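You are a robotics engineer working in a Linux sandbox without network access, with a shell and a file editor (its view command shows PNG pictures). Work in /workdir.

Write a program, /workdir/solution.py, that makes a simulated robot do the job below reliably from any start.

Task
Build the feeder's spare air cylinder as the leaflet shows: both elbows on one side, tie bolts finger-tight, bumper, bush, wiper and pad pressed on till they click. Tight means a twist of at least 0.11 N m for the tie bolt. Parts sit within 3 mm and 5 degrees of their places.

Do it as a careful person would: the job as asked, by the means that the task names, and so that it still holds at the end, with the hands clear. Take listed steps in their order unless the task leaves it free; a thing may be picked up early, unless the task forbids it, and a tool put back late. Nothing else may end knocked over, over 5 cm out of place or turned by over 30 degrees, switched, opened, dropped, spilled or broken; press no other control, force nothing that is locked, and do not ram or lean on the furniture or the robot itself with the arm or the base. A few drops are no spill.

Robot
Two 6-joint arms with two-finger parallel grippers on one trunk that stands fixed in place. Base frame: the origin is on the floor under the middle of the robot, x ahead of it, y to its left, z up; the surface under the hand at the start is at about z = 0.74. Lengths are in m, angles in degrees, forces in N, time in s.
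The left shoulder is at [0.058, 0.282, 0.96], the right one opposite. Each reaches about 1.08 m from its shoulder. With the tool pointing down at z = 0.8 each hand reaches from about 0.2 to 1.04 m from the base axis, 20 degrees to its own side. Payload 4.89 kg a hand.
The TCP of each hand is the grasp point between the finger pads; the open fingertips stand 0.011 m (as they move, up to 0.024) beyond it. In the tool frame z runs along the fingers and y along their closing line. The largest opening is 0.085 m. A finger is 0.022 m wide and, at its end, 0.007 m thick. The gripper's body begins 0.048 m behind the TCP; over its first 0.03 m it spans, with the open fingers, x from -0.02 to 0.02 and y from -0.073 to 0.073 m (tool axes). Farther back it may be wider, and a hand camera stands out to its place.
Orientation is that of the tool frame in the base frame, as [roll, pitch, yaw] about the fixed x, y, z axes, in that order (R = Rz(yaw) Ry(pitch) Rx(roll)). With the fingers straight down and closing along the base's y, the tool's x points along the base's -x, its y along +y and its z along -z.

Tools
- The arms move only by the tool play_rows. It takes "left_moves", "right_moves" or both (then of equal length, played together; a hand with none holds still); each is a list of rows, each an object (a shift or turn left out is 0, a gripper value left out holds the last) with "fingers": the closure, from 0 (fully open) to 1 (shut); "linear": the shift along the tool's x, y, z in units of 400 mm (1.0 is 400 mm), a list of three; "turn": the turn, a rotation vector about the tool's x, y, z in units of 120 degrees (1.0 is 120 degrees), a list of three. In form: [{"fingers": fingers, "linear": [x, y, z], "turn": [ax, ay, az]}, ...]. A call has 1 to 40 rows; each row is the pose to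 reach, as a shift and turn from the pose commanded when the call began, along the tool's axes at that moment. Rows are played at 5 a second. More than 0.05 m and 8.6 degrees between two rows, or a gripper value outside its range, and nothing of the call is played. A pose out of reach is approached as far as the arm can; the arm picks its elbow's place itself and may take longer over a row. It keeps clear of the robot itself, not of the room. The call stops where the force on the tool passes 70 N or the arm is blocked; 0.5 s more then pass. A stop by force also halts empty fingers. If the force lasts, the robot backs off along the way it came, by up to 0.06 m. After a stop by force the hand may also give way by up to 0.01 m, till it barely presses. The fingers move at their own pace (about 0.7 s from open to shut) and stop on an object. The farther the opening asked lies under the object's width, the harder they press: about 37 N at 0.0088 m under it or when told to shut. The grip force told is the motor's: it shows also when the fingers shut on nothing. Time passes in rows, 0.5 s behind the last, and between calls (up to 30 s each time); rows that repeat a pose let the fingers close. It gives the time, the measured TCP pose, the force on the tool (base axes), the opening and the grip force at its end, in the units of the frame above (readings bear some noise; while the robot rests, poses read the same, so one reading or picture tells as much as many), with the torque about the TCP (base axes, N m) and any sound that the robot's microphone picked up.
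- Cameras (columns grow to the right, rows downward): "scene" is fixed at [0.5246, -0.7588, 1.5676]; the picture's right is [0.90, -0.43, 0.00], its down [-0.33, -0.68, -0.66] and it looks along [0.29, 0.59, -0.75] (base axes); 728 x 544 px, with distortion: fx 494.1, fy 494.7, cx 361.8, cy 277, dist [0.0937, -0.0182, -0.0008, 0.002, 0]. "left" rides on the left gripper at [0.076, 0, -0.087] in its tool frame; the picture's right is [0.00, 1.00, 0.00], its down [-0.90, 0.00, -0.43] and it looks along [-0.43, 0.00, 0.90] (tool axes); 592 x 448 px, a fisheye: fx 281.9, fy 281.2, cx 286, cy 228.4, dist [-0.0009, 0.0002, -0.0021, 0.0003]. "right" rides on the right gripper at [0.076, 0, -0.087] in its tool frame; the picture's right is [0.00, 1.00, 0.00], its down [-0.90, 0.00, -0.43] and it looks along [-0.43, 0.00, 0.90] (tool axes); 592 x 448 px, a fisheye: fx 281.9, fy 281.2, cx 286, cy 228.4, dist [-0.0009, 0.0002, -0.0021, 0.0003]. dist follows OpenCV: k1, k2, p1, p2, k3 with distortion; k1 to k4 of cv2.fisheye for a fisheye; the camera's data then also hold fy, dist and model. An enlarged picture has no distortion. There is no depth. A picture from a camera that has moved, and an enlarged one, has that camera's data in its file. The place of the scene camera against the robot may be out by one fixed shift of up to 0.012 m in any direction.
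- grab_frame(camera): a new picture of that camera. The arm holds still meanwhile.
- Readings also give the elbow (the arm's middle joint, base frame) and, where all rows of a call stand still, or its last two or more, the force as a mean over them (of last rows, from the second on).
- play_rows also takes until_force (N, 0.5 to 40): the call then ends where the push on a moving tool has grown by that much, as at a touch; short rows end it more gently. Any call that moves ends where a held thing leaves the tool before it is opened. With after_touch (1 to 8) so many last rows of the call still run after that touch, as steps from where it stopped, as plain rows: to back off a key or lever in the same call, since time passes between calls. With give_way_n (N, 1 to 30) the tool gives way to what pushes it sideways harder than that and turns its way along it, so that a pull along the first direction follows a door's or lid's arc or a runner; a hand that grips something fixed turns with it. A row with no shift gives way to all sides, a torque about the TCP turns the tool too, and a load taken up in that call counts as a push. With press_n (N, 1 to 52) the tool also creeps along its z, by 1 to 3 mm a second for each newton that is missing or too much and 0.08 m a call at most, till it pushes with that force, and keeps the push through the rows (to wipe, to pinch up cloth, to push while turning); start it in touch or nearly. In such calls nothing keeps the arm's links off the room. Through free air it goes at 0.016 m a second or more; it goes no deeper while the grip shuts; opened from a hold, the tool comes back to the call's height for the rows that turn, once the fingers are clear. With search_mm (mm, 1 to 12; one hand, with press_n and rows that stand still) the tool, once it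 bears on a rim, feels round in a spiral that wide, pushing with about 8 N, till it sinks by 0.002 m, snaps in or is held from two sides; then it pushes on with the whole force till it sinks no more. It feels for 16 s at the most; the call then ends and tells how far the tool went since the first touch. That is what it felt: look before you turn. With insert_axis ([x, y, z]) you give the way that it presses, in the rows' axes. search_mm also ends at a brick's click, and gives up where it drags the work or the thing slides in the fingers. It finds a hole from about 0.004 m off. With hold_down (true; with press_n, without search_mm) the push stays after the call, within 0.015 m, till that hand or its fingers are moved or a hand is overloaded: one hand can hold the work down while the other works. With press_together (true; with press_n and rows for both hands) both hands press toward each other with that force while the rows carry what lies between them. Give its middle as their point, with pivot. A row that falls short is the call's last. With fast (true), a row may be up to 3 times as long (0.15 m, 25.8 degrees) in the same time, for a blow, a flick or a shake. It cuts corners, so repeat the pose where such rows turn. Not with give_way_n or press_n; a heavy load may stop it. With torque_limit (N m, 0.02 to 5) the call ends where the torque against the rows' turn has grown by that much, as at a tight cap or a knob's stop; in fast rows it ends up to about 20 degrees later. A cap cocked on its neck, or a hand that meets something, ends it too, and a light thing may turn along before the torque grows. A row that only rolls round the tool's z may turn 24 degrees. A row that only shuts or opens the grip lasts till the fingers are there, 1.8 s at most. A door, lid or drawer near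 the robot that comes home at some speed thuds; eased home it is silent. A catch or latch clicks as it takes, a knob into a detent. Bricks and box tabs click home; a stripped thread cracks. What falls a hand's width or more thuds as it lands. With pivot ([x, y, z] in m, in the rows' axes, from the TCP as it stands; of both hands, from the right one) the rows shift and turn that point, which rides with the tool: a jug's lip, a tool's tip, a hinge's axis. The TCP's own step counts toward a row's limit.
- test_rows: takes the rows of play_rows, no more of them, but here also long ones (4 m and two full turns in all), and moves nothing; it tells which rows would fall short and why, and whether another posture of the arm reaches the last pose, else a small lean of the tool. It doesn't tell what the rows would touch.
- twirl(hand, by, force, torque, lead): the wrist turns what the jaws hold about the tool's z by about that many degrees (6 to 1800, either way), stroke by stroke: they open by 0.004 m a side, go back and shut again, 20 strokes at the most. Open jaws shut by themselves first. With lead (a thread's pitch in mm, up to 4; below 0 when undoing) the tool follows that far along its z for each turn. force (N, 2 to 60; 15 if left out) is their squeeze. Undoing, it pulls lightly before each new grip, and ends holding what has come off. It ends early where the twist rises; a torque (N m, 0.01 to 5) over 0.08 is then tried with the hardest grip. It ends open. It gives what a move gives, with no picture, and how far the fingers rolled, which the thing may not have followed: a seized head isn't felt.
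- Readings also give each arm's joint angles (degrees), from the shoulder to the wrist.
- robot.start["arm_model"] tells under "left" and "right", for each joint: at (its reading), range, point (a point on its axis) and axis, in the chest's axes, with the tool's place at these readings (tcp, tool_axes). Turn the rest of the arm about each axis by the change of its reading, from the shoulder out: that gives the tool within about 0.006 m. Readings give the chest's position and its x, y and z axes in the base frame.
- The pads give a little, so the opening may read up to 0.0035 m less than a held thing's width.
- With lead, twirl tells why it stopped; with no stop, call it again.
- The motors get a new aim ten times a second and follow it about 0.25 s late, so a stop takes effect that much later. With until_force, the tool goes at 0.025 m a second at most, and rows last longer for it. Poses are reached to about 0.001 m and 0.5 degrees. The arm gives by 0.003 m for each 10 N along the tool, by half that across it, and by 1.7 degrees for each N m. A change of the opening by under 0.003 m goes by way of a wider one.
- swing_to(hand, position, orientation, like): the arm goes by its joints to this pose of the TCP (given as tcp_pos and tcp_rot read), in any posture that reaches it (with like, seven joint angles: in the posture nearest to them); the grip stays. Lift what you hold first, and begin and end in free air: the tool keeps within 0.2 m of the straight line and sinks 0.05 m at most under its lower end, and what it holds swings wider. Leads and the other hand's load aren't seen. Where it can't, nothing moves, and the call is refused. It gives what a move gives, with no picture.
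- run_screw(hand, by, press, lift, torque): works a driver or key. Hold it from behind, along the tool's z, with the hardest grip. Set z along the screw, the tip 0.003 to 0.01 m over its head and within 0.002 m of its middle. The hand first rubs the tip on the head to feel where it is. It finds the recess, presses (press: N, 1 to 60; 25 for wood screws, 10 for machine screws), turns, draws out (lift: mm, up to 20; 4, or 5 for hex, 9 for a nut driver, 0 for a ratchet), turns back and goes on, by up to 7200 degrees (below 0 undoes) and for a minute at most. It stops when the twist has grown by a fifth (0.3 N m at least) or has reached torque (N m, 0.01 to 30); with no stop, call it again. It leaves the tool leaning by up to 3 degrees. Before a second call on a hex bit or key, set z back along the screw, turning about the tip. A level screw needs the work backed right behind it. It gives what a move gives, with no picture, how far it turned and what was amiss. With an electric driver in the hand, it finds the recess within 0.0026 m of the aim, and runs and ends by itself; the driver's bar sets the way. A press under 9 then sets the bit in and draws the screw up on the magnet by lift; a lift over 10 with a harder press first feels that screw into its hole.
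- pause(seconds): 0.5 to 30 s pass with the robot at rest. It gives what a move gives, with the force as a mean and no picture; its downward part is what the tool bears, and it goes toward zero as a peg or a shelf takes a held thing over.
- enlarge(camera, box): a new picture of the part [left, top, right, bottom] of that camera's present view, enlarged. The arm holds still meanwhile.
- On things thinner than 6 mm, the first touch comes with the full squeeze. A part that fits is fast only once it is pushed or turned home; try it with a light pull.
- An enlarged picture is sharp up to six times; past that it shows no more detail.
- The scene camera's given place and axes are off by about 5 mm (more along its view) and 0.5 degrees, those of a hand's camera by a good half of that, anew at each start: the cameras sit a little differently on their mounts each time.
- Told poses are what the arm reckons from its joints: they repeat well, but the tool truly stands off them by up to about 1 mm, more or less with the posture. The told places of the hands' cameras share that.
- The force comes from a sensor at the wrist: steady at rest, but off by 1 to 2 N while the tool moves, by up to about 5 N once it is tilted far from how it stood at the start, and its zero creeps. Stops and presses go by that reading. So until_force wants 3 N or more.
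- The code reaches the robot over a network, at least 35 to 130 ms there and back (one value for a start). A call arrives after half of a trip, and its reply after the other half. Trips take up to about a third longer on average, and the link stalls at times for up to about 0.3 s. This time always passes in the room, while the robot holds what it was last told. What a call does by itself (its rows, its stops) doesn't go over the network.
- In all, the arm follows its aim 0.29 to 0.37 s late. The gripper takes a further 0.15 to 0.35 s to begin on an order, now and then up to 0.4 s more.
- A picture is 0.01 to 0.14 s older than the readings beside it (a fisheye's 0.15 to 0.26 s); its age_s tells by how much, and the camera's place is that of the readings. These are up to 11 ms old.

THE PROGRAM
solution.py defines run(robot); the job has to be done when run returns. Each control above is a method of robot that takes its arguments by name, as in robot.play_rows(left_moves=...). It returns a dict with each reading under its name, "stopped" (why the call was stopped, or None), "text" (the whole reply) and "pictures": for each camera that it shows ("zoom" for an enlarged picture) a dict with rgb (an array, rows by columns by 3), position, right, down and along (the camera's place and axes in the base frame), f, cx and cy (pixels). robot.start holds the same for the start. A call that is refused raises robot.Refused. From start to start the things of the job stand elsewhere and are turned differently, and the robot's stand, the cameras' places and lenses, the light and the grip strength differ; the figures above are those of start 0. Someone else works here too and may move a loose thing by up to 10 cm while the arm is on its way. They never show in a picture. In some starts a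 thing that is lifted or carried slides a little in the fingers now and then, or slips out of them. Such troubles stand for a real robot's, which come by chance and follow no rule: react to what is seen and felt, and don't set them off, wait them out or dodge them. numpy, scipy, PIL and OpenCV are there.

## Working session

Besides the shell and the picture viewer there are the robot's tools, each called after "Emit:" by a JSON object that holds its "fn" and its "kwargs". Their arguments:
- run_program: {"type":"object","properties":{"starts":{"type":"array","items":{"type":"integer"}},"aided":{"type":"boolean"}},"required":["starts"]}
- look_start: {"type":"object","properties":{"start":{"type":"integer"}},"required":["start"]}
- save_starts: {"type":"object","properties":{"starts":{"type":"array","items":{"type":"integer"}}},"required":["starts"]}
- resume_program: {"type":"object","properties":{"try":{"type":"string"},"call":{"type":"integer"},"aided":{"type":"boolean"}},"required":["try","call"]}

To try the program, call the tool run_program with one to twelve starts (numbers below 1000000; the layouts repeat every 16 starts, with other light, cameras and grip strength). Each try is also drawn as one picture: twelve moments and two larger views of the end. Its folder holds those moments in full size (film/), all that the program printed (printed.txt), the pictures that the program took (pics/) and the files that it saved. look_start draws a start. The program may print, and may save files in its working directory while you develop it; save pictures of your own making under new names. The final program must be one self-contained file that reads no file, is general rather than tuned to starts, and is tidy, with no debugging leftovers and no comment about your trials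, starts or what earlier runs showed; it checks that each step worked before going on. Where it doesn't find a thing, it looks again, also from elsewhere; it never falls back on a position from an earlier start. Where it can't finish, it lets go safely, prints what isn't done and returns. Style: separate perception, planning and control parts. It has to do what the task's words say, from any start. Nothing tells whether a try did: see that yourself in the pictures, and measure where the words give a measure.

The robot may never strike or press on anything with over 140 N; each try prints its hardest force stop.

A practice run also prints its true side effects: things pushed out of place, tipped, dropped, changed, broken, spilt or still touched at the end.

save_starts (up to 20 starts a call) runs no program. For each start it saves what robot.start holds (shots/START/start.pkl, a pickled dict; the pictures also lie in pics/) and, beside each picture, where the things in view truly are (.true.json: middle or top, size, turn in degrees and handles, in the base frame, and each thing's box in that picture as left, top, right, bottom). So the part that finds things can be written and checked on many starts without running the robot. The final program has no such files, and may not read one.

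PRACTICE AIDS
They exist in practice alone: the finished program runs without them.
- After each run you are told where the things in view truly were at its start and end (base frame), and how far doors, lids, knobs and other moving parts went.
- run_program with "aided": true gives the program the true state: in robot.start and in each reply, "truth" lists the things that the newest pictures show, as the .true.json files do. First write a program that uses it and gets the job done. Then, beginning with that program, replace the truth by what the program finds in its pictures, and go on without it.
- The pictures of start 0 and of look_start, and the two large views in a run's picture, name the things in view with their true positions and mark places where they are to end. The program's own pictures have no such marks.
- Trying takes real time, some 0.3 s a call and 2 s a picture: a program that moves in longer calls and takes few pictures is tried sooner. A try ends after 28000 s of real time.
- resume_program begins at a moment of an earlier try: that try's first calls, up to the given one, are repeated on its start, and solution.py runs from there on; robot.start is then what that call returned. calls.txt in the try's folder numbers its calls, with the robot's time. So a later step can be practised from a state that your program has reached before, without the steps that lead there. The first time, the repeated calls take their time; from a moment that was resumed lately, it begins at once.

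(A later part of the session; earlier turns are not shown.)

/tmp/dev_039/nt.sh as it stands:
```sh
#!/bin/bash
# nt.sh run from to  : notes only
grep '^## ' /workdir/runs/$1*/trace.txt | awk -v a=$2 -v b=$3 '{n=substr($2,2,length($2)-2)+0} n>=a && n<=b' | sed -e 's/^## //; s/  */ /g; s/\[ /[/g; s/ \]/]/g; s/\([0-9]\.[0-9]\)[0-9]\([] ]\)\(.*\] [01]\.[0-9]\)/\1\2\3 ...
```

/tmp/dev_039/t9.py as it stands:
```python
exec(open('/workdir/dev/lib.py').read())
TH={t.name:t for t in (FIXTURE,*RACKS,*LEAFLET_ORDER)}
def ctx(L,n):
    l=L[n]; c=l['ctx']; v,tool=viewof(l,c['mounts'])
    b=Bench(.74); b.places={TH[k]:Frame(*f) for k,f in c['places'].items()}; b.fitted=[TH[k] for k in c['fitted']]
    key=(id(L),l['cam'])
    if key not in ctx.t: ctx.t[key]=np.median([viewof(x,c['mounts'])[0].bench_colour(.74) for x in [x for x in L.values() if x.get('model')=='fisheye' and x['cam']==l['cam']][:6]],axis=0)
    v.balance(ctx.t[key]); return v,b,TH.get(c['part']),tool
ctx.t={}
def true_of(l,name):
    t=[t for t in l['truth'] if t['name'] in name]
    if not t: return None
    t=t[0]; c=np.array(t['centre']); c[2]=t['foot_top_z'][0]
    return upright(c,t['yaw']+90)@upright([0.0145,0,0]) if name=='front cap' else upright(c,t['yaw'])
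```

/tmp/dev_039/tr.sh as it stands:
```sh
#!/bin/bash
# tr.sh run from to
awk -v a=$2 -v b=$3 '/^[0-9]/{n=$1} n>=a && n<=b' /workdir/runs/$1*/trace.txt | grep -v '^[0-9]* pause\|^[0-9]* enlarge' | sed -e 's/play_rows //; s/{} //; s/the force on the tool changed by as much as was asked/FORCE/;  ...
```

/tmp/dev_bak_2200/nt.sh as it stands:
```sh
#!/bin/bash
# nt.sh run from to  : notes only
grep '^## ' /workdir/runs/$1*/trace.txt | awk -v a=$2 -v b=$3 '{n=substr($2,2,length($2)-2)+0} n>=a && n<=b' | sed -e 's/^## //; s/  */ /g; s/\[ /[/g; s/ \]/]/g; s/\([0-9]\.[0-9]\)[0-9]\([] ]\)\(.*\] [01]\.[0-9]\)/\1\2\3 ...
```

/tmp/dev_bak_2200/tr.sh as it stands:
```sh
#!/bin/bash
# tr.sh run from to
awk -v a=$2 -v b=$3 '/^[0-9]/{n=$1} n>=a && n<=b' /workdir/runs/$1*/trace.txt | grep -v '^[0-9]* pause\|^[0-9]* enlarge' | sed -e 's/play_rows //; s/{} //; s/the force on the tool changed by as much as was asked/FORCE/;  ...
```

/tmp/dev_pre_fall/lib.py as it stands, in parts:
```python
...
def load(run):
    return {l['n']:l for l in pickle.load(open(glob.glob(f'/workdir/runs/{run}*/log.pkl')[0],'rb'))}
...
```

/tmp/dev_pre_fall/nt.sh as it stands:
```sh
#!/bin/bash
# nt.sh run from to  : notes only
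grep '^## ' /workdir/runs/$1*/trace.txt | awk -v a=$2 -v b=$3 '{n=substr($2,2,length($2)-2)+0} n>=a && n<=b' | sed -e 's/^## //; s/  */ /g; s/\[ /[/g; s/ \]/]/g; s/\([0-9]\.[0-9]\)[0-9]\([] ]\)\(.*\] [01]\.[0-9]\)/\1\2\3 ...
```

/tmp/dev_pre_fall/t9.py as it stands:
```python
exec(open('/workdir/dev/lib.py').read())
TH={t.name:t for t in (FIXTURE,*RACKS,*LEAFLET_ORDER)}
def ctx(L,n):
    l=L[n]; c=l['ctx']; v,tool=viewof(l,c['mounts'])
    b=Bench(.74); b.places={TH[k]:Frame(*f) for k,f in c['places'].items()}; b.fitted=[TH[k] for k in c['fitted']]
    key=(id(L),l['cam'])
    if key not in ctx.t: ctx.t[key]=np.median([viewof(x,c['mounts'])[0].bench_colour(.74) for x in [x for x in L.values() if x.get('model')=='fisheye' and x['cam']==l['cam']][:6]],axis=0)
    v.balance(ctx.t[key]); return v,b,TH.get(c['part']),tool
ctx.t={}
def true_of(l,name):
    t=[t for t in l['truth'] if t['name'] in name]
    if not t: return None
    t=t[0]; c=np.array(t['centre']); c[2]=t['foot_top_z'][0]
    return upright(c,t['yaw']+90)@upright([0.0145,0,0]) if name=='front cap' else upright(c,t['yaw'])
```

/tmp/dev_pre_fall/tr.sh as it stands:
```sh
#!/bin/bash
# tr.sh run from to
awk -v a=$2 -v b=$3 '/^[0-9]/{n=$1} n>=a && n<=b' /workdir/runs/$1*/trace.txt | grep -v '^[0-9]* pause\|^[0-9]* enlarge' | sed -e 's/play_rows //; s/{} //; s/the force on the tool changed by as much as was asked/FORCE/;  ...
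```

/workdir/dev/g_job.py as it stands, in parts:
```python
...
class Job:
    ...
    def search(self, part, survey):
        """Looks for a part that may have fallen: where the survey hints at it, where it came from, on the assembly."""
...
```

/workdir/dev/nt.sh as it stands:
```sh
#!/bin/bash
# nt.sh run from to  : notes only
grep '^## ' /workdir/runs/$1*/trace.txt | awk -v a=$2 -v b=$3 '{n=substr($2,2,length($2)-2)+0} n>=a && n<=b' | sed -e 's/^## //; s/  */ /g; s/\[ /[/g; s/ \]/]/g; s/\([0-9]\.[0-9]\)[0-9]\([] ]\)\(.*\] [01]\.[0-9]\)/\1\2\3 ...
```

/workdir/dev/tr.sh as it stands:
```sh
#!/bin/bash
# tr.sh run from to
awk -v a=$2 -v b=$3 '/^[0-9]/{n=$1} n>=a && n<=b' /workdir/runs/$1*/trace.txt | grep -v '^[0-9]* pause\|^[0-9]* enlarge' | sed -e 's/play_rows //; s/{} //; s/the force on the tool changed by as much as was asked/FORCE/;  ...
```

View /workdir/pics/m2.png

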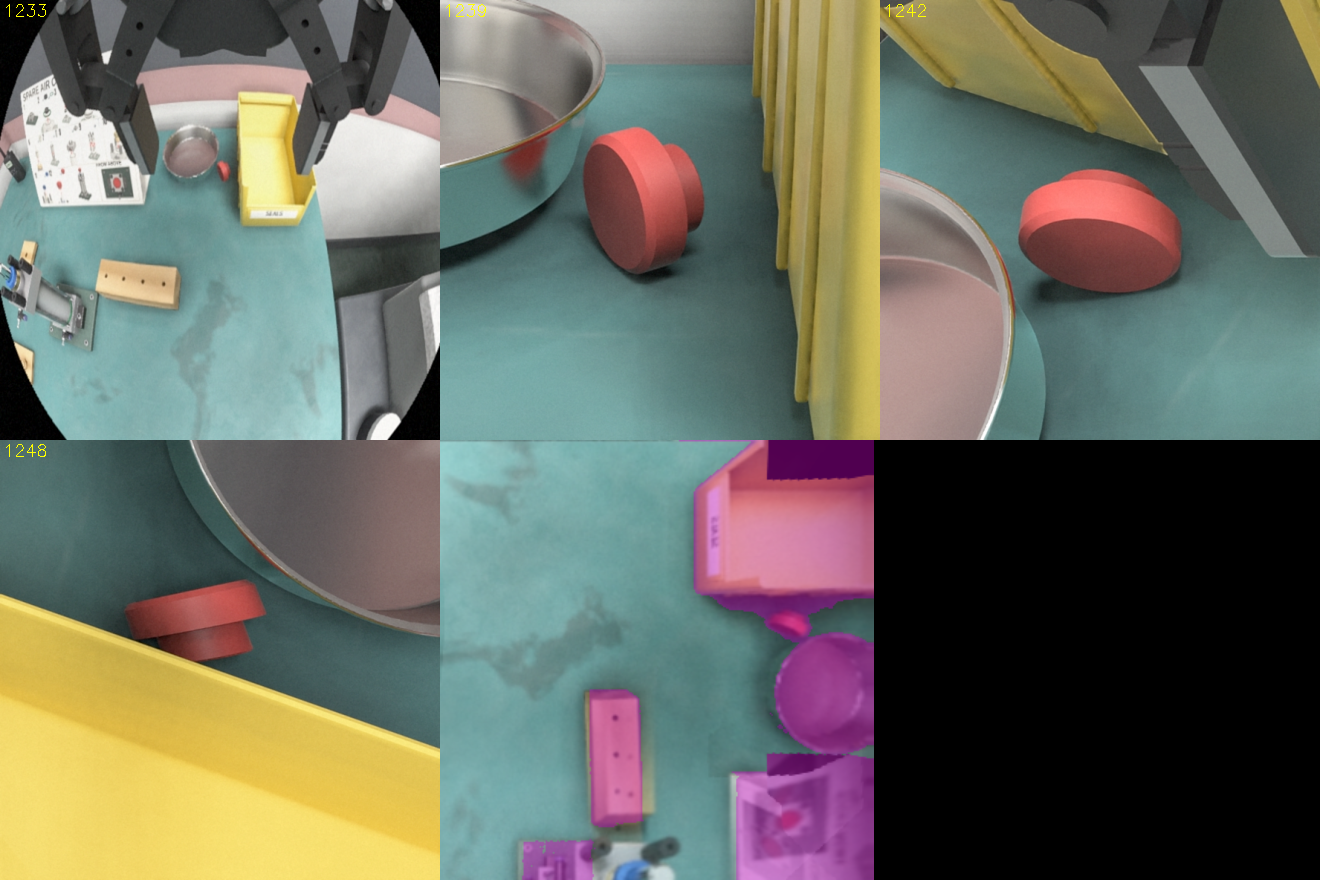

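```bash
cd /workdir; cat > dev/audit.py <<'EOF'
import sys,glob,re,numpy as np
from collections import Counter
for r in sorted(glob.glob(f'/workdir/runs/{sys.argv[1]}_*')):
    L=open(r+'/trace.txt').read().split('\n'); c=Counter(); F=(0,0); tq=[]; sl=[]
    for l in L:
        if l[:1].isdigit():
            m=re.search(r'heard: ([^|]*)',l)
            if m:
                for w in m[1].split(','): c[w.strip()]+=1
            m=re.search(r' F\[([^]]*)\]',l)
            if m: F=max(F,(round(float(np.linalg.norm(eval(m[1])))),int(l.split()[0])))
            if "'torque_limit': 0.12" in l: tq.append('T' if 'torque' in l.split('g=')[-1] else '-')
            m=re.search(r'n=(\d+).*stopped in row (\d+): the held',l)
            if m: sl.append(f"{l.split()[0]}:{m[2]}/{m[1]}z{re.search(r't=[0-9.]* .([^]]*)',l)[1].split()[-1][:4]}")
        elif ' tighten ' in l: tq.append(' ')
    print(r.split('_')[-1],dict(c),'Fmax',F,''.join(tq),sl)
EOF
python3 dev/audit.py 045; python3 dev/audit.py 039 | cut -c1-200
```

```text
start100 {'snap': 5, 'pop': 1} Fmax (10, 988) T T T T  []
start101 {'snap': 5, 'pop': 1} Fmax (10, 927) T T T T  []
start102 {'snap': 4} Fmax (12, 106) T T T T  []
start103 {'snap': 4} Fmax (11, 195) T T T T  []
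start104 {'snap': 5, 'thud': 2, 'pop': 1} Fmax (12, 1066) T T T T  []
start105 {'snap': 4} Fmax (10, 1007) T T T T  []
start106 {'snap': 5, 'pop': 1} Fmax (10, 215) T T T T  []
start107 {'snap': 4} Fmax (11, 216) T T T T  []
start108 {'snap': 4, 'thud': 2} Fmax (11, 147) T T T T  []
start109 {'snap': 4} Fmax (11, 203) T T T T  []
start110 {'snap': 4} Fmax (12, 105) T T T T  []
start111 {'snap': 4, 'pop': 1, 'thud': 2} Fmax (12, 1190) T ----T --T -----T  []
start44 {'snap': 1, 'thud': 1} Fmax (11, 153) T T T T  []
start45 {'thud': 1, 'snap': 5, 'pop': 1} Fmax (11, 107) T T T T  []
start46 {'snap': 5, 'thud': 1, 'pop': 1} Fmax (10, 237) T T T -T  []
start48 {'snap': 5, 'pop': 3, 'thud': 1} Fmax (26, 1188) T T T T  []
start49 {'snap': 4} Fmax (11, 105) T T T T  []
start50 {'snap': 4} Fmax (11, 218) T T T T  []
start54 {'snap': 4} Fmax (14, 917) T T T T  []
start55 {'snap': 4} Fmax (11, 153) T T T T  []
start57 {'snap': 4} Fmax (10, 197) T T T T  []
start58 {'snap': 1, 'thud': 1} Fmax (11, 153) T T T T  []
start63 {'snap': 4} Fmax (11, 183) T T T T  []
start75 {'snap': 5, 'pop': 1} Fmax (10, 195) T T T T  []
```

```bash
cd /workdir; for s in 100 101 104 106 111; do echo == $s; n=$(grep -E '^[0-9].*heard:.*pop' runs/045_start$s/trace.txt | cut -d' ' -f1); grep -E '^[0-9].*heard:.*(snap|pop)' runs/045_start$s/trace.txt | sed -e 's/ .*heard://; s/|.*//' | tr '\n' ';'; echo; dev/tr.sh 045_start$s $((n-4)) $((n+3)) 230 | sed -e 's/ t=[0-9.]*//; s/ T\[[^]]*\]//; s/  */ /g'; done
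```

```text
== 100
173 snap ;988 snap;1008 snap ;1009 pop;1016 snap;1036 snap ;
## [1005] hand [0. 0. 0.] d=[ 0.36 -0.18 -0.2 ] r=[-0.3 -0.45 0. ] 0.98 0.92
1006 l n=1 [0.7757, -0.04, 1.0216] [179.6, -0.4, 180.0] F[0.1, -0.6, 1.1] o=0.0283 g=20.4 
1007 {'uf': 7} l n=11 [0.7755, -0.04, 0.9709] [179.6, -0.4, 180.0] F[-0.3, -0.7, 1.1] o=0.0283 g=20.7 
## [1007] peck [0. 0.] d=[-0.28 -0.09 4.59] r=[ 0.2 -0.17 0.2 ] [-0.3, -0.7, 1.1] 0
1008 {'uf': 11} l n=15 [0.7757, -0.0392, 0.9658] [179.5, -0.4, 180.0] F[0.3, -0.9, 1.3] o=0.0283 g=21.0 heard: snap | stopped in row 15: FORCE
1009 l n=1 [0.7764, -0.0395, 0.9657] [180.0, -0.6, 180.0] F[-0.4, -0.5, 1.0] o=0.0367 g=0.0 heard: pop
1010 l n=2 [0.7762, -0.0396, 0.9925] [180.0, -0.6, 180.0] F[-0.2, -0.7, -0.1] o=0.0367 g=0.0 
1011 l n=19 [0.3607, 0.3005, 1.0991] [-179.9, 0.0, 180.0] F[0.0, -0.9, 0.5] o=0.0367 g=0.1 
1012 r n=1 [0.3593, -0.4789, 1.1009] [180.0, 0.2, -180.0] F[-0.4, 0.5, -1.0] o=0.042 g=0.7 
== 101
177 snap ;927 snap;948 snap, pop ;955 snap;977 snap ;
## [944] hand [-1. 0. 0.] d=[ 1.93 -0.04 -0.01] r=[ 1.12 -0.68 -0. ] 1.0 0.92
945 l n=1 [0.6744, 0.0593, 1.0206] [-180.0, 0.2, -180.0] F[0.7, 0.9, 0.1] o=0.0288 g=20.1 
946 l n=1 [0.6732, 0.0601, 1.0205] [-179.1, -0.2, -180.0] F[1.0, 0.9, -0.1] o=0.0288 g=20.3 
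947 {'uf': 7} l n=11 [0.6729, 0.0601, 0.9702] [-179.1, -0.1, -180.0] F[1.0, 1.4, 0.6] o=0.0288 g=21.2 
## [947] peck [0. 0.] d=[-0.3 0.56 4.21] r=[ 0.15 -0.42 0.18] [1.0, 1.4, 0.6] 0
948 {'uf': 11} l n=15 [0.6736, 0.0601, 0.9655] [-179.1, -0.1, -180.0] F[1.1, 1.5, 0.7] o=0.0288 g=20.7 heard: snap, pop | stopped in row 14: FORCE
949 l n=1 [0.6731, 0.0596, 0.9656] [-178.6, -0.3, -180.0] F[0.5, 1.0, 0.2] o=0.0367 g=0.0 
950 l n=2 [0.673, 0.0596, 0.9933] [-178.6, -0.3, -180.0] F[0.6, 0.7, 0.0] o=0.0367 g=0.1 
951 l n=1 [0.6729, 0.0596, 0.993] [-178.6, -0.3, -180.0] F[0.4, 0.6, 0.1] o=0.04 g=0.0 
== 104
177 snap ;995 snap;1030 pop;1066 snap, snap;1087 snap ;
1026 l n=1 [0.6758, 0.0105, 0.9975] [179.6, -0.3, 179.8] F[5.7, -0.3, -2.7] o=0.0289 g=18.1 
1027 {'uf': 7} l n=6 [0.6753, 0.0104, 0.9948] [179.7, 0.0, 179.8] F[2.8, -1.4, 1.4] o=0.0289 g=17.3 stopped in row 4: FORCE
1028 {'press_n': 10} l n=6 [0.6753, 0.0103, 0.9945] [179.7, -0.1, 179.8] F[0.7, -0.8, 9.5] o=0.0289 g=17.6 
## [1028] peck [-0.6 1.04] d=[ 0.49 0.59 29.1 ] r=[ 0.12 -0.33 -0.08] [0.7, -0.8, 9.5] 0
1029 l n=1 [0.6755, 0.0104, 0.9953] [179.6, -0.3, 179.8] F[3.4, -0.7, -2.7] o=0.0289 g=17.3 
1030 l n=1 [0.6742, 0.0101, 0.9981] [179.6, -0.3, 179.8] F[2.9, 0.4, -1.5] o=0.0289 g=17.2 heard: pop
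1031 {'uf': 7} l n=6 [0.674, 0.01, 0.995] [179.7, -0.1, 179.8] F[2.6, 0.1, 1.2] o=0.0289 g=17.6 stopped in row 4: FORCE
1032 {'press_n': 10} l n=6 [0.6742, 0.0099, 0.9946] [-179.9, -0.3, 179.8] F[2.2, 1.6, 9.5] o=0.0289 g=17.7 
## [1032] peck [-1.2 0. ] d=[-0.81 0.34 29.2 ] r=[-0.21 -0.03 -0.07] [2.2, 1.6, 9.5] -1
1033 l n=1 [0.6742, 0.01, 0.9955] [-179.9, -0.5, 179.8] F[4.2, 0.5, -2.2] o=0.0289 g=17.3 
== 106
172 snap ;954 snap;975 snap ;976 pop;983 snap;1004 snap ;
972 l n=1 [0.7247, -0.0399, 1.0206] [179.9, 0.0, -179.8] F[0.0, -1.7, 2.3] o=0.0289 g=17.5 
973 l n=1 [0.7249, -0.0401, 1.0204] [179.1, -0.4, -179.8] F[-0.2, -2.2, 1.5] o=0.0289 g=17.3 
974 {'uf': 7} l n=11 [0.7245, -0.0404, 0.9696] [179.0, -0.4, -179.8] F[0.0, -1.7, 1.8] o=0.0289 g=16.9 
## [974] peck [0. 0.] d=[-0.09 0.28 4.27] r=[ 0.04 -0.09 0.07] [0.0, -1.7, 1.8] 0
975 {'uf': 11} l n=15 [0.7238, -0.0402, 0.965] [179.0, -0.5, -179.8] F[-3.6, 0.8, 2.1] o=0.0289 g=17.3 heard: snap | stopped in row 15: FORCE
976 l n=1 [0.7248, -0.0406, 0.9649] [179.0, -0.5, -179.8] F[-0.5, -1.0, 2.1] o=0.0367 g=0.0 heard: pop
977 l n=2 [0.7246, -0.041, 0.9935] [179.0, -0.5, -179.8] F[0.1, -1.9, 1.3] o=0.0367 g=0.0 
978 l n=18 [0.362, 0.3005, 1.0986] [-179.9, -0.3, 179.7] F[-0.2, -1.9, 1.6] o=0.0367 g=0.1 
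979 r n=1 [0.3611, -0.4813, 1.1009] [-179.8, 0.1, -179.7] F[-0.1, 1.1, -1.0] o=0.0398 g=0.0 
== 111
173 snap ;1168 snap ;1190 snap, pop;1199 snap;
1186 l n=1 [0.8238, -0.0416, 1.0234] [179.1, 14.7, 179.9] F[-0.3, 0.8, 1.1] o=0.0288 g=19.6 
1187 {'uf': 7} l n=11 [0.8237, -0.0412, 1.0017] [179.1, 14.7, 179.8] F[0.3, 0.9, 1.0] o=0.0288 g=19.5 stopped in row 7: FORCE
1188 {'press_n': 10} l n=6 [0.8235, -0.0409, 0.9909] [179.0, 14.7, 179.8] F[-0.9, 3.5, 3.1] o=0.0288 g=20.1 
1189 {'uf': 7} l n=4 [0.8236, -0.0408, 0.9735] [178.9, 14.7, 179.8] F[-0.2, 3.4, 2.9] o=0.0288 g=19.2 
## [1189] peck [0. 0.] d=[0.36 0.47 5.01] r=[ 0.06 -0.18 0.05] [-0.2, 3.4, 2.9] 0
1190 {'uf': 11} l n=16 [0.8232, -0.0405, 0.9668] [179.0, 14.8, 179.8] F[-2.2, 3.8, 10.8] o=0.0288 g=20.1 heard: snap, pop
1191 l n=1 [0.8232, -0.0406, 0.9669] [179.0, 14.7, 179.8] F[0.1, 0.7, 1.2] o=0.0367 g=0.0 
1192 l n=2 [0.8239, -0.0412, 0.9877] [179.0, 14.7, 179.8] F[0.4, 0.4, 1.0] o=0.0367 g=0.0 
1193 l n=20 [0.3594, 0.2992, 1.1011] [179.9, -0.1, 179.9] F[1.0, 0.8, 0.9] o=0.0367 g=0.1 
```

```bash
cd /workdir; dev/nt.sh 045_start111 420 1200 120 | grep tighten; grep -n "torque_limit': 0.12" runs/045_start111/trace.txt | sed -e 's/ t=[0-9.]*//' | cut -d: -f2- | cut -c1-260; for s in 100 101 102 103 104 105 106 107 108 109 110; do grep "torque_limit': 0.12" runs/045_start$s/trace.txt | sed -e 's/.* g=\([0-9.]*\).*row \([0-9]*\).*/\1 r\2/' | tr '\n' ' '; echo; done
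```

```text
[625] tighten tie bolt 1 r None calls 162
[799] tighten tie bolt 2 r None calls 174
[969] tighten tie bolt 3 r None calls 170
[1151] tighten tie bolt 4 r None calls 182
613 play_rows {'torque_limit': 0.12} r n=6 [0.8499, -0.0161, 0.9503] [-179.9, 3.0, -119.7] F[2.0, -1.2, 0.0] T[0.08, 0.19, -0.06] o=0.0147 g=19.9 stopped in row 3 (right hand): the torque grew by the amount asked; the commanded pose is now the measured one
771 play_rows {'torque_limit': 0.12} r n=6 [0.8015, -0.0648, 0.9496] [179.8, -0.1, -152.9] F[0.3, -0.5, 0.4] T[0.0, 0.11, 0.08] o=0.0147 g=20.0 
775 play_rows {'torque_limit': 0.12} r n=6 [0.8012, -0.0648, 0.9492] [-179.9, -0.1, -152.8] F[0.6, -0.8, 0.2] T[0.09, 0.07, 0.05] o=0.0147 g=20.1 
779 play_rows {'torque_limit': 0.12} r n=6 [0.8016, -0.0646, 0.9493] [-179.8, 0.1, -152.9] F[4.3, -1.7, 0.2] T[0.12, 0.13, 0.08] o=0.0147 g=20.1 
783 play_rows {'torque_limit': 0.12} r n=6 [0.8013, -0.0647, 0.9498] [-179.9, 0.0, -152.7] F[1.5, -0.7, 0.5] T[0.04, 0.16, 0.09] o=0.0147 g=20.1 
787 play_rows {'torque_limit': 0.12} r n=6 [0.8016, -0.0647, 0.9491] [-180.0, 0.3, -126.9] F[2.2, -0.8, 0.8] T[0.12, 0.2, 0.04] o=0.0147 g=20.0 stopped in row 3 (right hand): the torque grew by the amount asked; the commanded pose is now the measured one
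949 play_rows {'torque_limit': 0.12} r n=6 [0.8492, -0.0643, 0.9497] [179.8, -0.1, 117.1] F[3.7, 2.1, 0.8] T[0.07, 0.18, 0.05] o=0.0147 g=19.8 
953 play_rows {'torque_limit': 0.12} r n=6 [0.8494, -0.0645, 0.9489] [180.0, -0.2, 117.2] F[1.5, -1.1, 0.4] T[0.16, 0.21, 0.06] o=0.0147 g=19.7 
957 play_rows {'torque_limit': 0.12} r n=6 [0.849, -0.0642, 0.9488] [179.9, -0.2, 131.2] F[2.3, -1.0, 0.4] T[0.12, 0.22, -0.09] o=0.0147 g=19.7 stopped in row 6 (right hand): the torque grew by the amount asked; the commanded pose is now the measured one
1119 play_rows {'torque_limit': 0.12} r n=6 [0.8013, -0.0162, 0.949] [-180.0, -0.2, 117.1] F[3.6, 1.5, -0.3] T[0.19, 0.14, 0.03] o=0.0147 g=20.3 
1123 play_rows {'torque_limit': 0.12} r n=6 [0.8012, -0.0165, 0.9495] [179.9, -0.1, 117.2] F[4.1, 2.4, -0.1] T[0.15, 0.19, 0.03] o=0.0147 g=20.0 
1127 play_rows {'torque_limit': 0.12} r n=6 [0.8014, -0.0161, 0.9491] [-179.9, -0.1, 117.3] F[3.9, 1.5, -0.2] T[0.17, 0.13, 0.04] o=0.0147 g=19.8 
1131 play_rows {'torque_limit': 0.12} r n=6 [0.8009, -0.016, 0.9489] [179.8, 0.0, 117.4] F[3.6, 2.5, 0.0] T[0.15, 0.13, 0.01] o=0.0147 g=19.7 
1135 play_rows {'torque_limit': 0.12} r n=6 [0.8013, -0.0161, 0.9492] [-180.0, -0.1, 117.3] F[2.8, 1.3, 0.3] T[0.2, 0.05, 0.04] o=0.0147 g=19.1 
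1139 play_rows {'torque_limit': 0.12} r n=6 [0.8019, -0.0168, 0.9494] [-180.0, -0.2, 127.2] F[2.1, -1.9, -0.3] T[0.15, 0.11, -0.12] o=0.0147 g=19.6 stopped in row 6 (right hand): the torque grew by the amount asked; the commanded pose is now the measured one
20.9 r2 20.7 r3 20.9 r3 20.7 r2 
39.0 r2 38.6 r2 38.9 r2 39.2 r2 
19.6 r2 20.0 r3 19.6 r2 19.2 r2 
29.2 r2 29.2 r3 28.7 r2 28.7 r3 
40.1 r3 39.5 r2 39.5 r2 39.9 r2 
28.1 r2 27.3 r3 27.7 r2 28.1 r2 
28.0 r3 27.5 r3 27.6 r2 28.2 r3 
44.6 r2 44.8 r2 44.6 r2 44.4 r2 
24.3 r2 23.8 r2 23.8 r2 23.8 r2 
37.5 r3 37.8 r2 38.3 r2 38.0 r2 
36.7 r3 37.1 r3 36.8 r2 36.8 r3 
```

```bash
cd /workdir; cat > dev/tq.py <<'EOF'
import sys,glob,re,numpy as np
for pat in sys.argv[1:]:
  for r in sorted(glob.glob(f'/workdir/runs/{pat}*')):
    L=open(r+'/trace.txt').read().split('\n'); seq=[]; out=[]
    for l in L:
        m=re.search(r'^(\d+) play_rows (\{.*?\}) (.) n=(\d+) t=\S+ (\[.*?\]) (\[.*?\]) F(\[.*?\]) T(\[.*?\]) o=(\S+) g=(\S+)(.*)',l)
        if m: seq.append(dict(n=int(m[1]),opt=m[2],rows=int(m[4]),p=eval(m[5]),R=eval(m[6]),F=eval(m[7]),T=eval(m[8]),o=float(m[9]),g=float(m[10]),st='stopped' in m[11]))
        elif ' tighten ' in l:
            k=int(l.split()[-1]); s=seq[-k:]
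            v=[(a['T'][2]-b['T'][2],a) for a,b in zip(s,s[1:]) if a['rows']>3 and a['g']>5 and not a['st']]
            firm=[x for x,a in v if a['rows']<=7]; lng=[x for x,a in v if a['rows']>7]
            out.append(f"{len(lng)}:{np.mean(lng[:10]):.2f}/{np.mean(firm[-6:]):.3f}" if firm else 'none'); g=np.mean([a['g'] for _,a in v])
    print(r.split('/')[-1],f'g={g:.0f}',*out)
EOF
python3 dev/tq.py 045_ 039_ 034_ 2>&1 | head -50
```

```text
045_start100 g=21 24:0.01/0.082 23:0.01/0.130 24:0.01/0.093 24:0.02/0.115
045_start101 g=39 24:0.01/0.098 23:0.01/0.137 24:0.01/0.137 24:0.01/0.145
045_start102 g=20 23:0.01/0.083 23:0.00/0.110 24:0.02/0.082 24:0.01/0.070
045_start103 g=29 24:-0.00/0.113 23:-0.00/0.165 24:0.02/0.073 24:0.02/0.147
045_start104 g=40 23:0.01/0.202 23:0.01/0.155 24:0.02/0.252 24:0.01/0.220
045_start105 g=28 24:0.02/0.130 23:0.02/0.115 24:0.01/0.133 24:0.01/0.125
045_start106 g=28 24:0.02/0.097 23:0.01/0.137 24:0.01/0.085 24:0.02/0.153
045_start107 g=45 24:0.00/0.195 23:0.01/0.155 24:0.01/0.147 24:0.00/0.158
045_start108 g=24 24:0.01/0.140 23:0.01/0.112 24:0.01/0.107 24:0.01/0.105
045_start109 g=38 23:0.01/0.162 23:0.02/0.212 24:0.01/0.172 24:0.01/0.170
045_start110 g=37 24:0.02/0.155 23:0.01/0.162 24:0.02/0.097 24:0.02/0.173
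045_start111 g=20 24:0.02/0.058 23:0.01/0.093 24:0.01/0.072 24:0.01/0.072
039_start44 g=37 24:0.01/0.155 23:0.00/0.157 24:0.02/0.143 24:0.02/0.175
039_start45 g=33 24:0.01/0.108 23:0.01/0.160 24:0.01/0.107 24:0.00/0.112
039_start46 g=21 24:0.02/0.127 22:0.02/0.108 24:0.01/0.115 24:0.01/0.113
039_start48 g=33 24:0.01/0.195 23:0.01/0.128 24:0.01/0.207 24:0.02/0.157
039_start49 g=41 23:0.01/0.135 23:0.02/0.123 24:0.01/0.115 24:0.01/0.135
039_start50 g=40 24:0.01/0.167 23:0.01/0.133 24:0.00/0.195 24:0.01/0.180
039_start54 g=35 23:0.01/0.138 22:0.01/0.167 24:0.01/0.117 24:0.02/0.145
039_start55 g=35 23:0.01/0.112 23:0.01/0.193 24:0.01/0.138 24:0.02/0.173
039_start57 g=37 24:0.01/0.097 23:0.02/0.113 24:0.01/0.098 24:0.01/0.113
039_start58 g=31 23:0.01/0.143 23:0.01/0.110 24:0.01/0.172 24:0.01/0.160
039_start63 g=33 23:0.01/0.123 23:0.01/0.180 24:0.01/0.107 24:0.01/0.152
039_start75 g=37 24:0.01/0.143 23:0.02/0.148 24:0.01/0.165 24:0.02/0.135
034_start32 g=35 23:0.02/0.135 23:0.02/0.147 24:0.02/0.177 24:0.01/0.180
034_start33 g=23 24:0.01/0.093 23:0.01/0.067 24:0.02/0.122 24:0.02/0.082
034_start34 g=39 24:0.03/0.113 23:0.01/0.140 24:0.02/0.152 24:0.01/0.195
034_start35 g=27 24:0.02/0.147 23:0.01/0.118 24:0.02/0.113 24:0.01/0.152
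034_start36 g=22 24:0.01/0.083 23:0.01/0.113 24:0.02/0.107 24:0.01/0.107
034_start37 g=25 24:0.01/0.088 23:0.02/0.137 24:0.02/0.092 24:0.01/0.125
034_start38 g=25
034_start39 g=40 24:0.01/0.160 23:0.02/0.183 24:0.02/0.227 24:0.01/0.235
034_start40 g=28 25:0.02/0.182 23:0.01/0.160 24:0.02/0.168 24:0.01/0.147
034_start41 g=43 24:0.01/0.180 23:0.01/0.175 24:0.02/0.150 24:0.02/0.132
034_start42 g=42 24:0.00/0.143 23:0.01/0.170 24:0.01/0.123 24:0.01/0.177
034_start47 g=42
```

```bash
cd /workdir; cat dev/x3.py; ls runs | tr '\n' ' ' | cut -c1-2500; echo; grep -l "stroke\|twirl" dev/*.py dev/old/* 2>/dev/null | tr '\n' ' '
```

```text
def _build(s):
    s.prepare()
    R = s.hands['left'].robot
    rng = np.random.default_rng(int(abs(s.bench.fixture.p[0]) * 1e8))
    parts = [BOLTS[0], BOLTS[1], TUBE, BUSH, PAD, CUSHION, [RING, BUMPER, WIPER][rng.integers(3)], [ROD, BARREL, CAP, ROD][rng.integers(4)]]
    dropped = []
    for part in parts:
        try:
            s.free_hands()
            arm, seat = s.fetch(part)
            goal = arm.model.within_reach(arm.carrying(seat.shifted((part.entry * MM + HOVER) * UP)), 0.004)
            path = s.planner.route(arm.hand, arm.aim, goal, arm.opening, (part.shape, arm.hold))
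            first = min(k for k, p in enumerate(path) if np.linalg.norm((p.p - arm.aim.p)[:2]) > 0.01)
            k = int(rng.integers(max(first - 1, 1), max(len(path) - 2, first + 1)))
            path = path + path[-1:] * 3
            arm.play(path[:k])
            tip = rng.uniform(-7, 7) * (rng.random() < 0.6)
            poses = [p.swung(p.p, p.R[:, 1], tip * (i + 1)) for i, p in enumerate(path[k:k + 3])]
            steps = [arm.aim.inverse() @ p for p in poses]
            rows = [dict(linear=(q.p / 0.4).tolist(), turn=(Rotation.from_matrix(q.R).as_rotvec(degrees=True) / 120).tolist(), fingers=float(max(0, 1 - (arm.opening + 0.012) / 0.085))) for q in steps]
            arm.part = None
            arm.call('play_rows', **{arm.hand + '_moves': rows}, fast=True); arm.aim = arm.tool
            R.note('DROP', part.name, arm.tool.p); dropped.append(part)
        except Trouble as t: print('skip', t)
    s.free_hands()
    n0 = len(R.pics); s.survey()
    T = {}
    for l in R.pics[n0:]:
        for t in l['truth']: T[(t['name'], round(t['centre'][0], 2), round(t['centre'][1], 2)) if t['name'] == 'tie bolt' else t['name']] = t
    for t in T.values():
        part = next((p for p in LEAFLET_ORDER if p.name.startswith(t['name']) or t['name'] in p.name), None)
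        if part is None or not (t['tilt'] > 6 or (part in dropped and part not in BOLTS)): continue
        print(t['name'], t['centre'], t['tilt'])
        c = np.array(t['centre'])
        try:
            arm = s.use('left' if c[1] > 0 else 'right')
            size = max(part.shape.height, 2 * part.shape.span) * 1000
            for pose in list(s.planner.viewpoints(arm.hand, c)):
                arm.travel(pose)
                s.eyes.close_up(arm, ring_shape(2, size / 2, min(size, 50)), upright(c - min(size, 50) / 2 * MM * UP), 0.015)
                b = s.bench
                R.pics[-1]['ctx'] = dict(kind='examine', part=part.name, true=t, mounts={h: m.copy() for h, m in s.eyes.mounts.items()}, places={t.name: (f.p, f.R) for t, f in b.places.items()}, fitted=[])
        except Trouble as e: print('skip', e)
Job.build = _build
_run = run
def run(robot):
    job = Job(robot); job.build()
002_start0 003_start0 004_start0 005_start11 006_start11 007_start11 008_start11 009_start11 010_start11 011_start11 011_start27 011_start43 011_start59 012_start0 012_start11 013_start0 013_start11 014_start0 014_start11 015_start0 015_start11 015_start27 016_start11 017_start11 018_start11 019_start0 019_start11 020_start0 020_start11 021_start11 022_start11 023_start11 024_start11 025_start11 027_start16 027_start17 027_start18 027_start19 027_start20 027_start21 027_start22 027_start23 027_start24 027_start25 027_start26 027_start30 028_start27 028_start28 028_start29 028_start31 029_start29 030_start29 031_start27 032_start29 033_start29 034_start32 034_start33 034_start34 034_start35 034_start36 034_start37 034_start38 034_start39 034_start40 034_start41 034_start42 034_start47 035_start34 036_start34 037_start34 038_start34 039_start44 039_start45 039_start46 039_start48 039_start49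 039_start50 039_start54 039_start55 039_start57 039_start58 039_start63 039_start75 040_start16 040_start17 040_start18 040_start19 040_start20 040_start21 040_start22 040_start23 040_start24 040_start25 040_start26 040_start31 041_start16 041_start17 041_start18 041_start19 041_start20 041_start21 041_start22 041_start23 041_start24 041_start25 041_start26 041_start27 042_start48 043_start48 044_start48 045_start100 045_start101 045_start102 045_start103 045_start104 045_start105 045_start106 045_start107 045_start108 045_start109 045_start110 045_start111 

dev/e_plan.py dev/f_ctrl.py dev/solution_dev_last.py 
```

```bash
cd /workdir; for r in 029_start29 030_start29 031_start27 032_start29 033_start29; do echo == $r; cut -c1-330 runs/$r/printed.txt | head -24; done; cat dev/mkres.py
```

```text
== 029_start29
([-128.0], [])
base 0.07:*-0.03@12 0.09:*-0.04@12 0.1:0.05@59 [-0.3, 0.5, -0.2] [0.6485, 0.0841, 0.9591] 0.0149 ([-128.0], [])
slow 0.07:*0.00@14 0.09:*-0.04@13 0.1:*-0.01@17 0.11:0.05@60 [-0.8, 0.2, -0.3] [0.6494, 0.0844, 0.9587] 0.0149 ([-130.0], [])
shallow 0.07:0.02@60 [-0.4, 0.6, 1.9] [0.6489, 0.0844, 0.9686] 0.0 ([-130.0], [])
3rows 0.07:*-0.11@2 0.09:*-0.06@13 0.1:*-0.06@17 0.11:*-0.05@14 0.12:*-0.03@14 0.13:*-0.06@16 0.15:0.11@59 [-0.4, 0.1, 0.0] [0.6489, 0.0843, 0.958] 0.0149 ([-124.0], [])
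3rows free ['None:0.09@60', 'None:0.06@60', 'None:0.11@60'] ([-127.0], [])
row 1 steps farther than a row can; nothing moved
twirl 0.11 the twist at the wrist rose to the torque asked for ['t: 1579.2', 'fingers rolled: 1.0', 'strokes: 2', 'stopped: the twist at the wrist rose to the torque asked for'] ([-126.0], [])
twirl 0.14 None ['t: 1588.7', 'fingers rolled: 64.0', 'strokes: 2'] ([-127.0], [])
Traceback (most recent call last):
  File "solution.py", line 48, in run
    ladder('roll2',9,roll=2)
    ~~~~~~^^^^^^^^^^^^^^^^^^
  File "solution.py", line 31, in ladder
    s,st,r=stroke(n,lim,**o); out.append(s)
           ~~~~~~^^^^^^^^^^^
  File "solution.py", line 15, in stroke
    back(); r0=play([{'fingers':1.0}])
    ~~~~^^
  File "solution.py", line 13, in back
== 030_start29
(-128.0, [0.649, 0.084, 0.86], 0) [ 0.39  0.28  0.42  5.49 -6.53  1.76]
plain [ 0.19  3.2   0.36 -0.37 -1.33 -2.  ] 0.0149 -> 0.07 [ 1.57  3.41  0.26  4.77 -9.57 -3.99] 0.0149 20.8 None []
    (-129.0, [0.649, 0.084, 0.86], 0)
plain [ 0.04  3.28 -0.17  0.42  2.06 -1.34] 0.0149 -> 0.06 [ 1.64  3.15 -0.04 -3.84 -8.01 -4.32] 0.0149 21.1 None []
    (-129.0, [0.649, 0.084, 0.86], 0)
roll2 [  0.23   1.32  -0.32 -17.42  -4.27  -1.52] 0.0149 -> 0.1 [  2.16   3.7   -0.54 -12.62  -6.33  -4.77] 0.0151 20.5 None []
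    (-130.0, [0.649, 0.084, 0.86], 0)
roll5 [ -0.21   3.32  -0.06 -33.09  -3.94   1.34] 0.0156 -> 0.1 [  1.4    3.14  -0.41 -21.01  -6.26  -6.79] 0.0156 20.4 None []
    (-131.0, [0.649, 0.084, 0.86], 0)
roll-5 [-0.7   3.62  0.75 36.59  0.05  0.69] 0.0156 -> 0.1 [ 1.98  3.98  0.81 19.37 -3.71 -5.68] 0.0156 20.4 None []
    (-131.0, [0.649, 0.084, 0.86], 0)
y2 [ 0.85 -2.26  0.27  7.64 -2.09 -2.33] 0.0149 -> 0.1 [-0.46 -2.73  0.1   6.14 -9.93 -3.99] 0.0149 21.1 None []
    (-132.0, [0.649, 0.084, 0.86], 0)
y4 [-2.04 -6.29  0.48  9.54 -5.48  0.68] 0.0149 -> 0.07 [ -1.84  -5.34   0.18   5.56 -10.27  -4.65] 0.0149 20.8 None []
    (-132.0, [0.649, 0.084, 0.86], 0)
y6 [ -1.12 -10.43   0.48  17.76  -5.22   0.68] 0.0149 -> 0.14 [ -3.08  -9.91   0.32  17.54 -15.66  -7.31] 0.0149 21.0 None []
    (-133.0, [0.649, 0.084, 0.86], 0)
plain [ 0.09  2.3   0.36  2.57  0.44 -2.33] 0.0149 -> 0.12 [ 1.24  3.3  -0.17  2.35 -6.74 -6.32] 0.0149 21.0 None []
    (-133.0, [0.649, 0.084, 0.86], 0)
== 031_start27
(121.0, [0.649, -0.016, 0.86], 0) [-0.03  0.77  0.88  9.71 -0.51  0.77]
115:3 109:2 103:1 97:1 91:2 85:1 79:3 73:4 67:1 61:1 | (61.0, [0.649, -0.016, 0.86], 0)
55:0 49:1 43:0 37:1 31:2 25:3 19:2 13:3 7:3 2:5 | (1.0, [0.649, -0.016, 0.86], 0)
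-4:8 -10:17 -15:12 -16:10 -16:6 -17:11 -18:15 -20:12 -20:4 -20:9 | (-20.0, [0.649, -0.016, 0.86], 0)
-21:7 -21:6 -21:11 -22:14 -22:12 -23:5 -23:12 -23:13 -24:5 -24:2 | (-24.0, [0.649, -0.016, 0.86], 0)
-24:11 -25:7 -25:6 | (-25.0, [0.649, -0.016, 0.86], 0)
-26:11 -26:6 -27:6 | (-27.0, [0.649, -0.016, 0.86], 0)
-27:8 -28:10 -28:12 | (-28.0, [0.649, -0.016, 0.86], 0)
0.15 -29.0 []; 0.14 -30.0 []; 0.13 -31.0 []; 0.13 -32.0 []; 0.16 -33.0 []; 0.16 -34.0 []; 0.14 -35.0 []; 0.18 -36.0 []; 
undo -35:-11 -34:-15 -33:-18 -33:-14 -32:-12 -31:-20 -30:-16 -29:-13 -29:-8 -28:-16 | (-28.0, [0.649, -0.016, 0.86], 0)
undo -26:-7 -26:-5 -25:-11 -23:-13 -22:-11 -21:-7 -20:-10 -18:-9 -15:-12 -9:-10 | (-9.0, [0.649, -0.016, 0.86], 0)
== 032_start29
air 3 ['0.02', '0.03', '0.04', '0.05', '0.07']
air 9 ['0.02', '0.03', '0.04', '0.05', '0.07']
bolt 3 ['0.11*', '0.11*', '0.11', '0.12*', '0.12*', '0.13*', '0.13*', '0.14'] -124.0
bolt 9 ['0.11*', '0.11*', '0.11*', '0.12*', '0.12*', '0.13*', '0.13*', '0.14'] -125.0
twirl 0.11 ['t: 1598.5', 'fingers rolled: 30.0', 'strokes: 1'] 30 -126.0
twirl 0.11 ['t: 1607.6', 'fingers rolled: 30.0', 'strokes: 1'] 30 -127.0
twirl 0.11 ['t: 1625.8', 'fingers rolled: 30.0', 'strokes: 2'] 38 -128.0
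twirl 0.12 ['t: 1634.8', 'fingers rolled: 30.0', 'strokes: 1'] 30 -128.0
twirl 0.12 ['t: 1644.5', 'fingers rolled: 30.0', 'strokes: 1'] 30 -129.0
twirl 0.13 ['t: 1653.8', 'fingers rolled: 30.0', 'strokes: 1'] 30 -129.0
twirl 0.13 ['t: 1671.3', 'fingers rolled: 30.0', 'strokes: 2'] 29 -129.0
4 plain strokes of 4 -130.0 28
4 plain strokes of 9 -132.0 32
4 plain strokes of 20 -133.0 41
4 plain strokes of 40 -136.0 57
== 033_start29
depth 0 0.1*4 0.11 0.12*6 0.13 [-2.5, 2.6, -0.1] 0.0149 -129.0
depth 3 0.1*4 0.11 0.12 [-2.7, 2.0, -0.5] 0.0149 -129.0
depth 6 0.1*6 0.11*5 0.12*5 0.13*4 0.14*5 0.15 0.16 [-3.9, 0.8, -0.1] 0.0149 -129.0
depth 9 0.1*2 0.11*2 0.12*2 0.13*3 0.14*4 0.15*27 0.16 0.18 [-0.8, -0.2, -0.5] 0.0149 -129.0
depth 12 0.1*0 0.11*1 0.12*2 0.13*3 0.14*4 0.15 0.16*4 0.18 [-2.9, 2.4, 0.5] 0.0149 -128.0
depth 0 0.1 0.11*28 0.12*5 0.13 [-1.6, 2.4, -0.3] 0.0149 -129.0
# mkres.py RUN CTXCALL [extra.py...]: solution that resumes with the map of that picture
import sys,os,base64
args=sys.argv[1:]
exec(open('/workdir/dev/t9.py').read())
L=load(args[0]); n=min(k for k in L if k>=int(args[1]) and 'ctx' in L[k]); c=L[n]['ctx']
M=pickle.load(open(glob.glob(f'/workdir/runs/{args[0]}*/map.pkl')[0],'rb'))
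teals={h:[viewof(x,c['mounts'])[0].bench_colour(.74).tolist() for x in [x for x in L.values() if x.get('model')=='fisheye' and x['cam']==h][:6]] for h in HANDS}
pics={h:{k:v for k,v in [x for x in L.values() if x.get('model')=='fisheye' and x['cam']==h][0].items() if k in ('f','fy','cx','cy','model','dist')} for h in HANDS}
S=dict(mounts={h:m.tolist() for h,m in c['mounts'].items()},places={k:(p.tolist(),R.tolist()) for k,(p,R) in c['places'].items()},fitted=c['fitted'],edges=M['edges'].tolist(),clutter=M['clutter'].round(3).tolist(),teals=teals,pics=json.loads(json.dumps(pics,default=lambda a:np.array(a).tolist())))
open('/workdir/dev/res_state.py','w').write(f'''

STATE={S!r}
TH={{t.name:t for t in (FIXTURE,*RACKS,*LEAFLET_ORDER)}}
def _prepare(s):
    b=s.bench; b.edges=np.array(STATE['edges']); b.clutter=np.array(STATE['clutter']); b.places={{TH[k]:Frame(np.array(p),np.array(R)) for k,(p,R) in STATE['places'].items()}}
    b.fitted={{TH[k] for k in STATE['fitted']}}; s.eyes.mounts={{h:np.array(m) for h,m in STATE['mounts'].items()}}; s.eyes.teals={{h:[np.array(t,np.float32) for t in v] for h,v in STATE['teals'].items()}}; s.surveys=1
    s.eyes.robot.start['pictures']={{h:dict(p,rgb=np.zeros((448,592,3))) for h,p in STATE['pics'].items()}}
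    extra(s)
def extra(s): pass
Job.prepare=_prepare
_fit,_tighten=Job.fit,Job.tighten
Job.fit=lambda s,p: None if p in s.bench.fitted else _fit(s,p)
Job.tighten=lambda s,p: None if 'tie bolt 4' in STATE['fitted'] else _tighten(s,p)
''')
print('ctx',n,c['kind'],c['part'],len(c['fitted']))
os.system('/workdir/dev/mk.sh rec.py res_state.py '+' '.join(args[2:])+' spy.py')
```

```bash
cd /workdir; export OMP_NUM_THREADS=1; ls runs/045_start111; cat > dev/tq2.py <<'EOF'
import sys,glob,pickle,re,numpy as np
for r in sorted(sum((glob.glob(f'/workdir/runs/{p}*') for p in sys.argv[1:]),[])):
    L=pickle.load(open(r+'/log.pkl','rb')); out=[]
    g=re.findall(r"torque_limit': 0.12.* g=(\S+)",open(r+'/trace.txt').read())
    for k in range(1,5):
        A=[l for l in L if l.get('ctx',{}).get('kind')=='at_seat' and l['ctx']['part']==f'tie bolt {k}']
        if not A: continue
        p=A[-1]['ctx']['places'][f'tie bolt {k}'][0]
        ys=[t['yaw'] for l in L if l['n']>=A[-1]['n'] for t in l['truth'] if t['name']=='tie bolt' and np.linalg.norm(np.array(t['centre'][:2])-p[:2])<.006]
        out.append(int((ys[0]-ys[-1]+180)%360-180))
    print(r.split('/')[-1],g[:1],out)
EOF
python3 dev/tq2.py 039_ 034_
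```

```text
calls.txt
film
film.png
log.pkl
map.pkl
map2.pkl
map3.pkl
map4.pkl
map5.pkl
map6.pkl
map7.pkl
map8.pkl
pics
printed.txt
solution.py
trace.txt
034_start32 ['35.1'] [29, 13, 26, 21]
034_start33 ['22.5'] [23, 9, 23, 15]
034_start34 ['38.8'] [29, 15, 26, 22]
034_start35 ['26.7'] [29, 11, 24, 20]
034_start36 ['21.6'] [28, 10, 23, 19]
034_start37 ['24.9'] [26, 10, 23, 19]
034_start38 [] []
034_start39 ['39.3'] [32, 18, 30, 25]
034_start40 ['27.9'] [86, 15, 28, 23]
034_start41 ['42.4'] [36, 15, 29, 24]
034_start42 ['41.9'] [32, 17, 28, 24]
034_start47 [] []
039_start44 ['36.9'] [32, 18, 29, 26]
039_start45 ['33.1'] [31, 12, 27, 22]
039_start46 ['20.6'] [31, 9, 22, 21]
039_start48 ['33.0'] [33, 16, 30, 25]
039_start49 ['41.2'] [31, 17, 41, 23]
039_start50 ['40.2'] [34, 17, 30, 22]
039_start54 ['35.0'] [31, 12, 26, 23]
039_start55 ['34.5'] [28, 15, 27, 23]
039_start57 ['37.4'] [29, 13, 25, 22]
039_start58 ['30.5'] [32, 16, 29, 24]
039_start63 ['32.5'] [32, 14, 27, 23]
039_start75 ['37.0'] [31, 18, 29, 25]
```

```bash
cd /workdir; export OMP_NUM_THREADS=1; head -3 runs/031_start27/calls.txt | cut -c1-200; cat runs/031_start27/solution.py | head -50; python3 - <<'EOF'
import pickle,numpy as np,re
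for r in ('028_start27','028_start29'):
    L=pickle.load(open(f'/workdir/runs/{r}/log.pkl','rb'))
    print(r,re.findall(r"torque_limit.* g=(\S+)",open(f'/workdir/runs/{r}/trace.txt').read())[:3])
    for k in range(1,5):
        A=[l for l in L if l.get('ctx',{}).get('kind')=='at_seat' and l['ctx']['part']==f'tie bolt {k}']
        p=A[-1]['ctx']['places'][f'tie bolt {k}'][0]
        ys=[(l['n'],t['yaw']) for l in L if l['n']>=A[0]['n'] for t in l['truth'] if t['name']=='tie bolt' and np.linalg.norm(np.array(t['centre'][:2])-p[:2])<.006]
        print(k,ys[0],ys[-1])
EOF
```

```text
1 1.7 s play_rows
2 4.2 s play_rows
3 6.8 s play_rows
import numpy as np
from scipy.spatial.transform import Rotation as Ro
np.set_printoptions(precision=2,suppress=True)
class X:
    def __init__(s,robot,h='right'):
        s.r=robot; s.h=h; s.last=dict(robot.start)
        s.p0=np.array(s.last[h+'_tcp_pos']); s.R0=Ro.from_euler('xyz',s.last[h+'_tcp_rot'],degrees=True)
        s.p,s.R=s.p0,s.R0
    def get(s,k): return np.array(s.last[s.h+'_'+k])
    def sync(s): s.p=s.get('tcp_pos'); s.R=Ro.from_euler('xyz',s.get('tcp_rot'),degrees=True)
    def pose(s,a,off=(0,0,0),roll=0):
        R=s.R0*Ro.from_euler('z',a,degrees=True); R2=R*Ro.from_euler('x',roll,degrees=True)
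        return s.p0+R.apply(np.array(off)/1000+[0,0,0.019])-R2.apply([0,0,0.019]),R2
    def play(s,poses,**o):
        rows=[{'linear':(s.R.inv().apply(p-s.p)/0.4).tolist(),'turn':((s.R.inv()*R).as_rotvec(degrees=True)/120).tolist()} for p,R in poses]
        r=s.r.play_rows(**{s.h+'_moves':rows},**o); s.last.update(r)
        if r['stopped']: s.sync()
        else: s.p,s.R=poses[-1]
        return r
    def sweep(s,a,b,n,off=(0,0,0),roll=0,hold=0,**o): return s.play([s.pose(x,off,roll) for x in np.linspace(a,b,n+1)[1:]]+[s.pose(b,off,roll)]*hold,**o)
    def fingers(s,o): r=s.r.play_rows(**{s.h+'_moves':[{'fingers':float(np.clip(1-o/85,0,1))}]}); s.last.update(r)
    def ang(s): return (s.R0.inv()*s.R).as_rotvec(degrees=True)[2]
    def wrench(s,n=4):
        w=[]
        for _ in range(n): s.last.update(s.r.pause(seconds=0.5)); w.append(np.r_[s.get('force'),s.get('torque')])
        w=np.mean(w,0); return np.r_[s.R.inv().apply(w[:3]),s.R.inv().apply(w[3:])*100]
    def yaw(s,k=0):
        r=s.r.grab_frame(camera='scene'); t=[t for t in r['truth'] if t['name']=='tie bolt'][k]
        return t['yaw'],t['centre'],t['tilt']
def run(robot):
    x=X(robot)
    print(x.yaw(),x.wrench())
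    base=(0,0,4)
    for k in range(7):
        x.sweep(x.ang(),-60,9,base); x.fingers(0); t0=x.wrench(3)[5]
        out=[]
        step=6 if k<4 else 20
        for a in range(-60,0,step):
            x.sweep(a,a+step,2 if step<10 else 4,base); t=x.get('torque')[2]*100
            out.append(f"{x.yaw()[0]:.0f}:{t+t0:.0f}")
        x.fingers(21); print(' '.join(out),'|',x.yaw())
    for k in range(8):
        x.sweep(x.ang(),-60,9,base); x.fingers(0); r=x.sweep(-60,0,20,base); t=x.get('torque')[2]; x.fingers(21); print(t,x.yaw()[0],[l for l in r['text'].split('\n') if 'heard' in l],end='; ')
    print()
    for k in range(2):
        x.sweep(x.ang(),0,9,base); x.fingers(0); t0=x.wrench(3)[5]; out=[]
        for a in range(0,-60,-6):
            x.sweep(a,a-6,2,base); t=x.get('torque')[2]*100
            out.append(f"{x.yaw()[0]:.0f}:{t+t0:.0f}")
        x.fingers(21); print('undo',' '.join(out),'|',x.yaw())
028_start27 ['37.9', '37.6', '37.7']
1 (287, 4.0) (1035, -13.0)
2 (333, 19.0) (1035, 8.0)
3 (420, -97.0) (1035, -118.0)
4 (465, -101.0) (1035, -118.0)
028_start29 ['21.1', '20.9', '20.8']
1 (429, -102.0) (1286, -128.0)
2 (474, -56.0) (1286, -59.0)
3 (519, -145.0) (1286, -168.0)
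4 (564, -130.0) (1286, -147.0)
```

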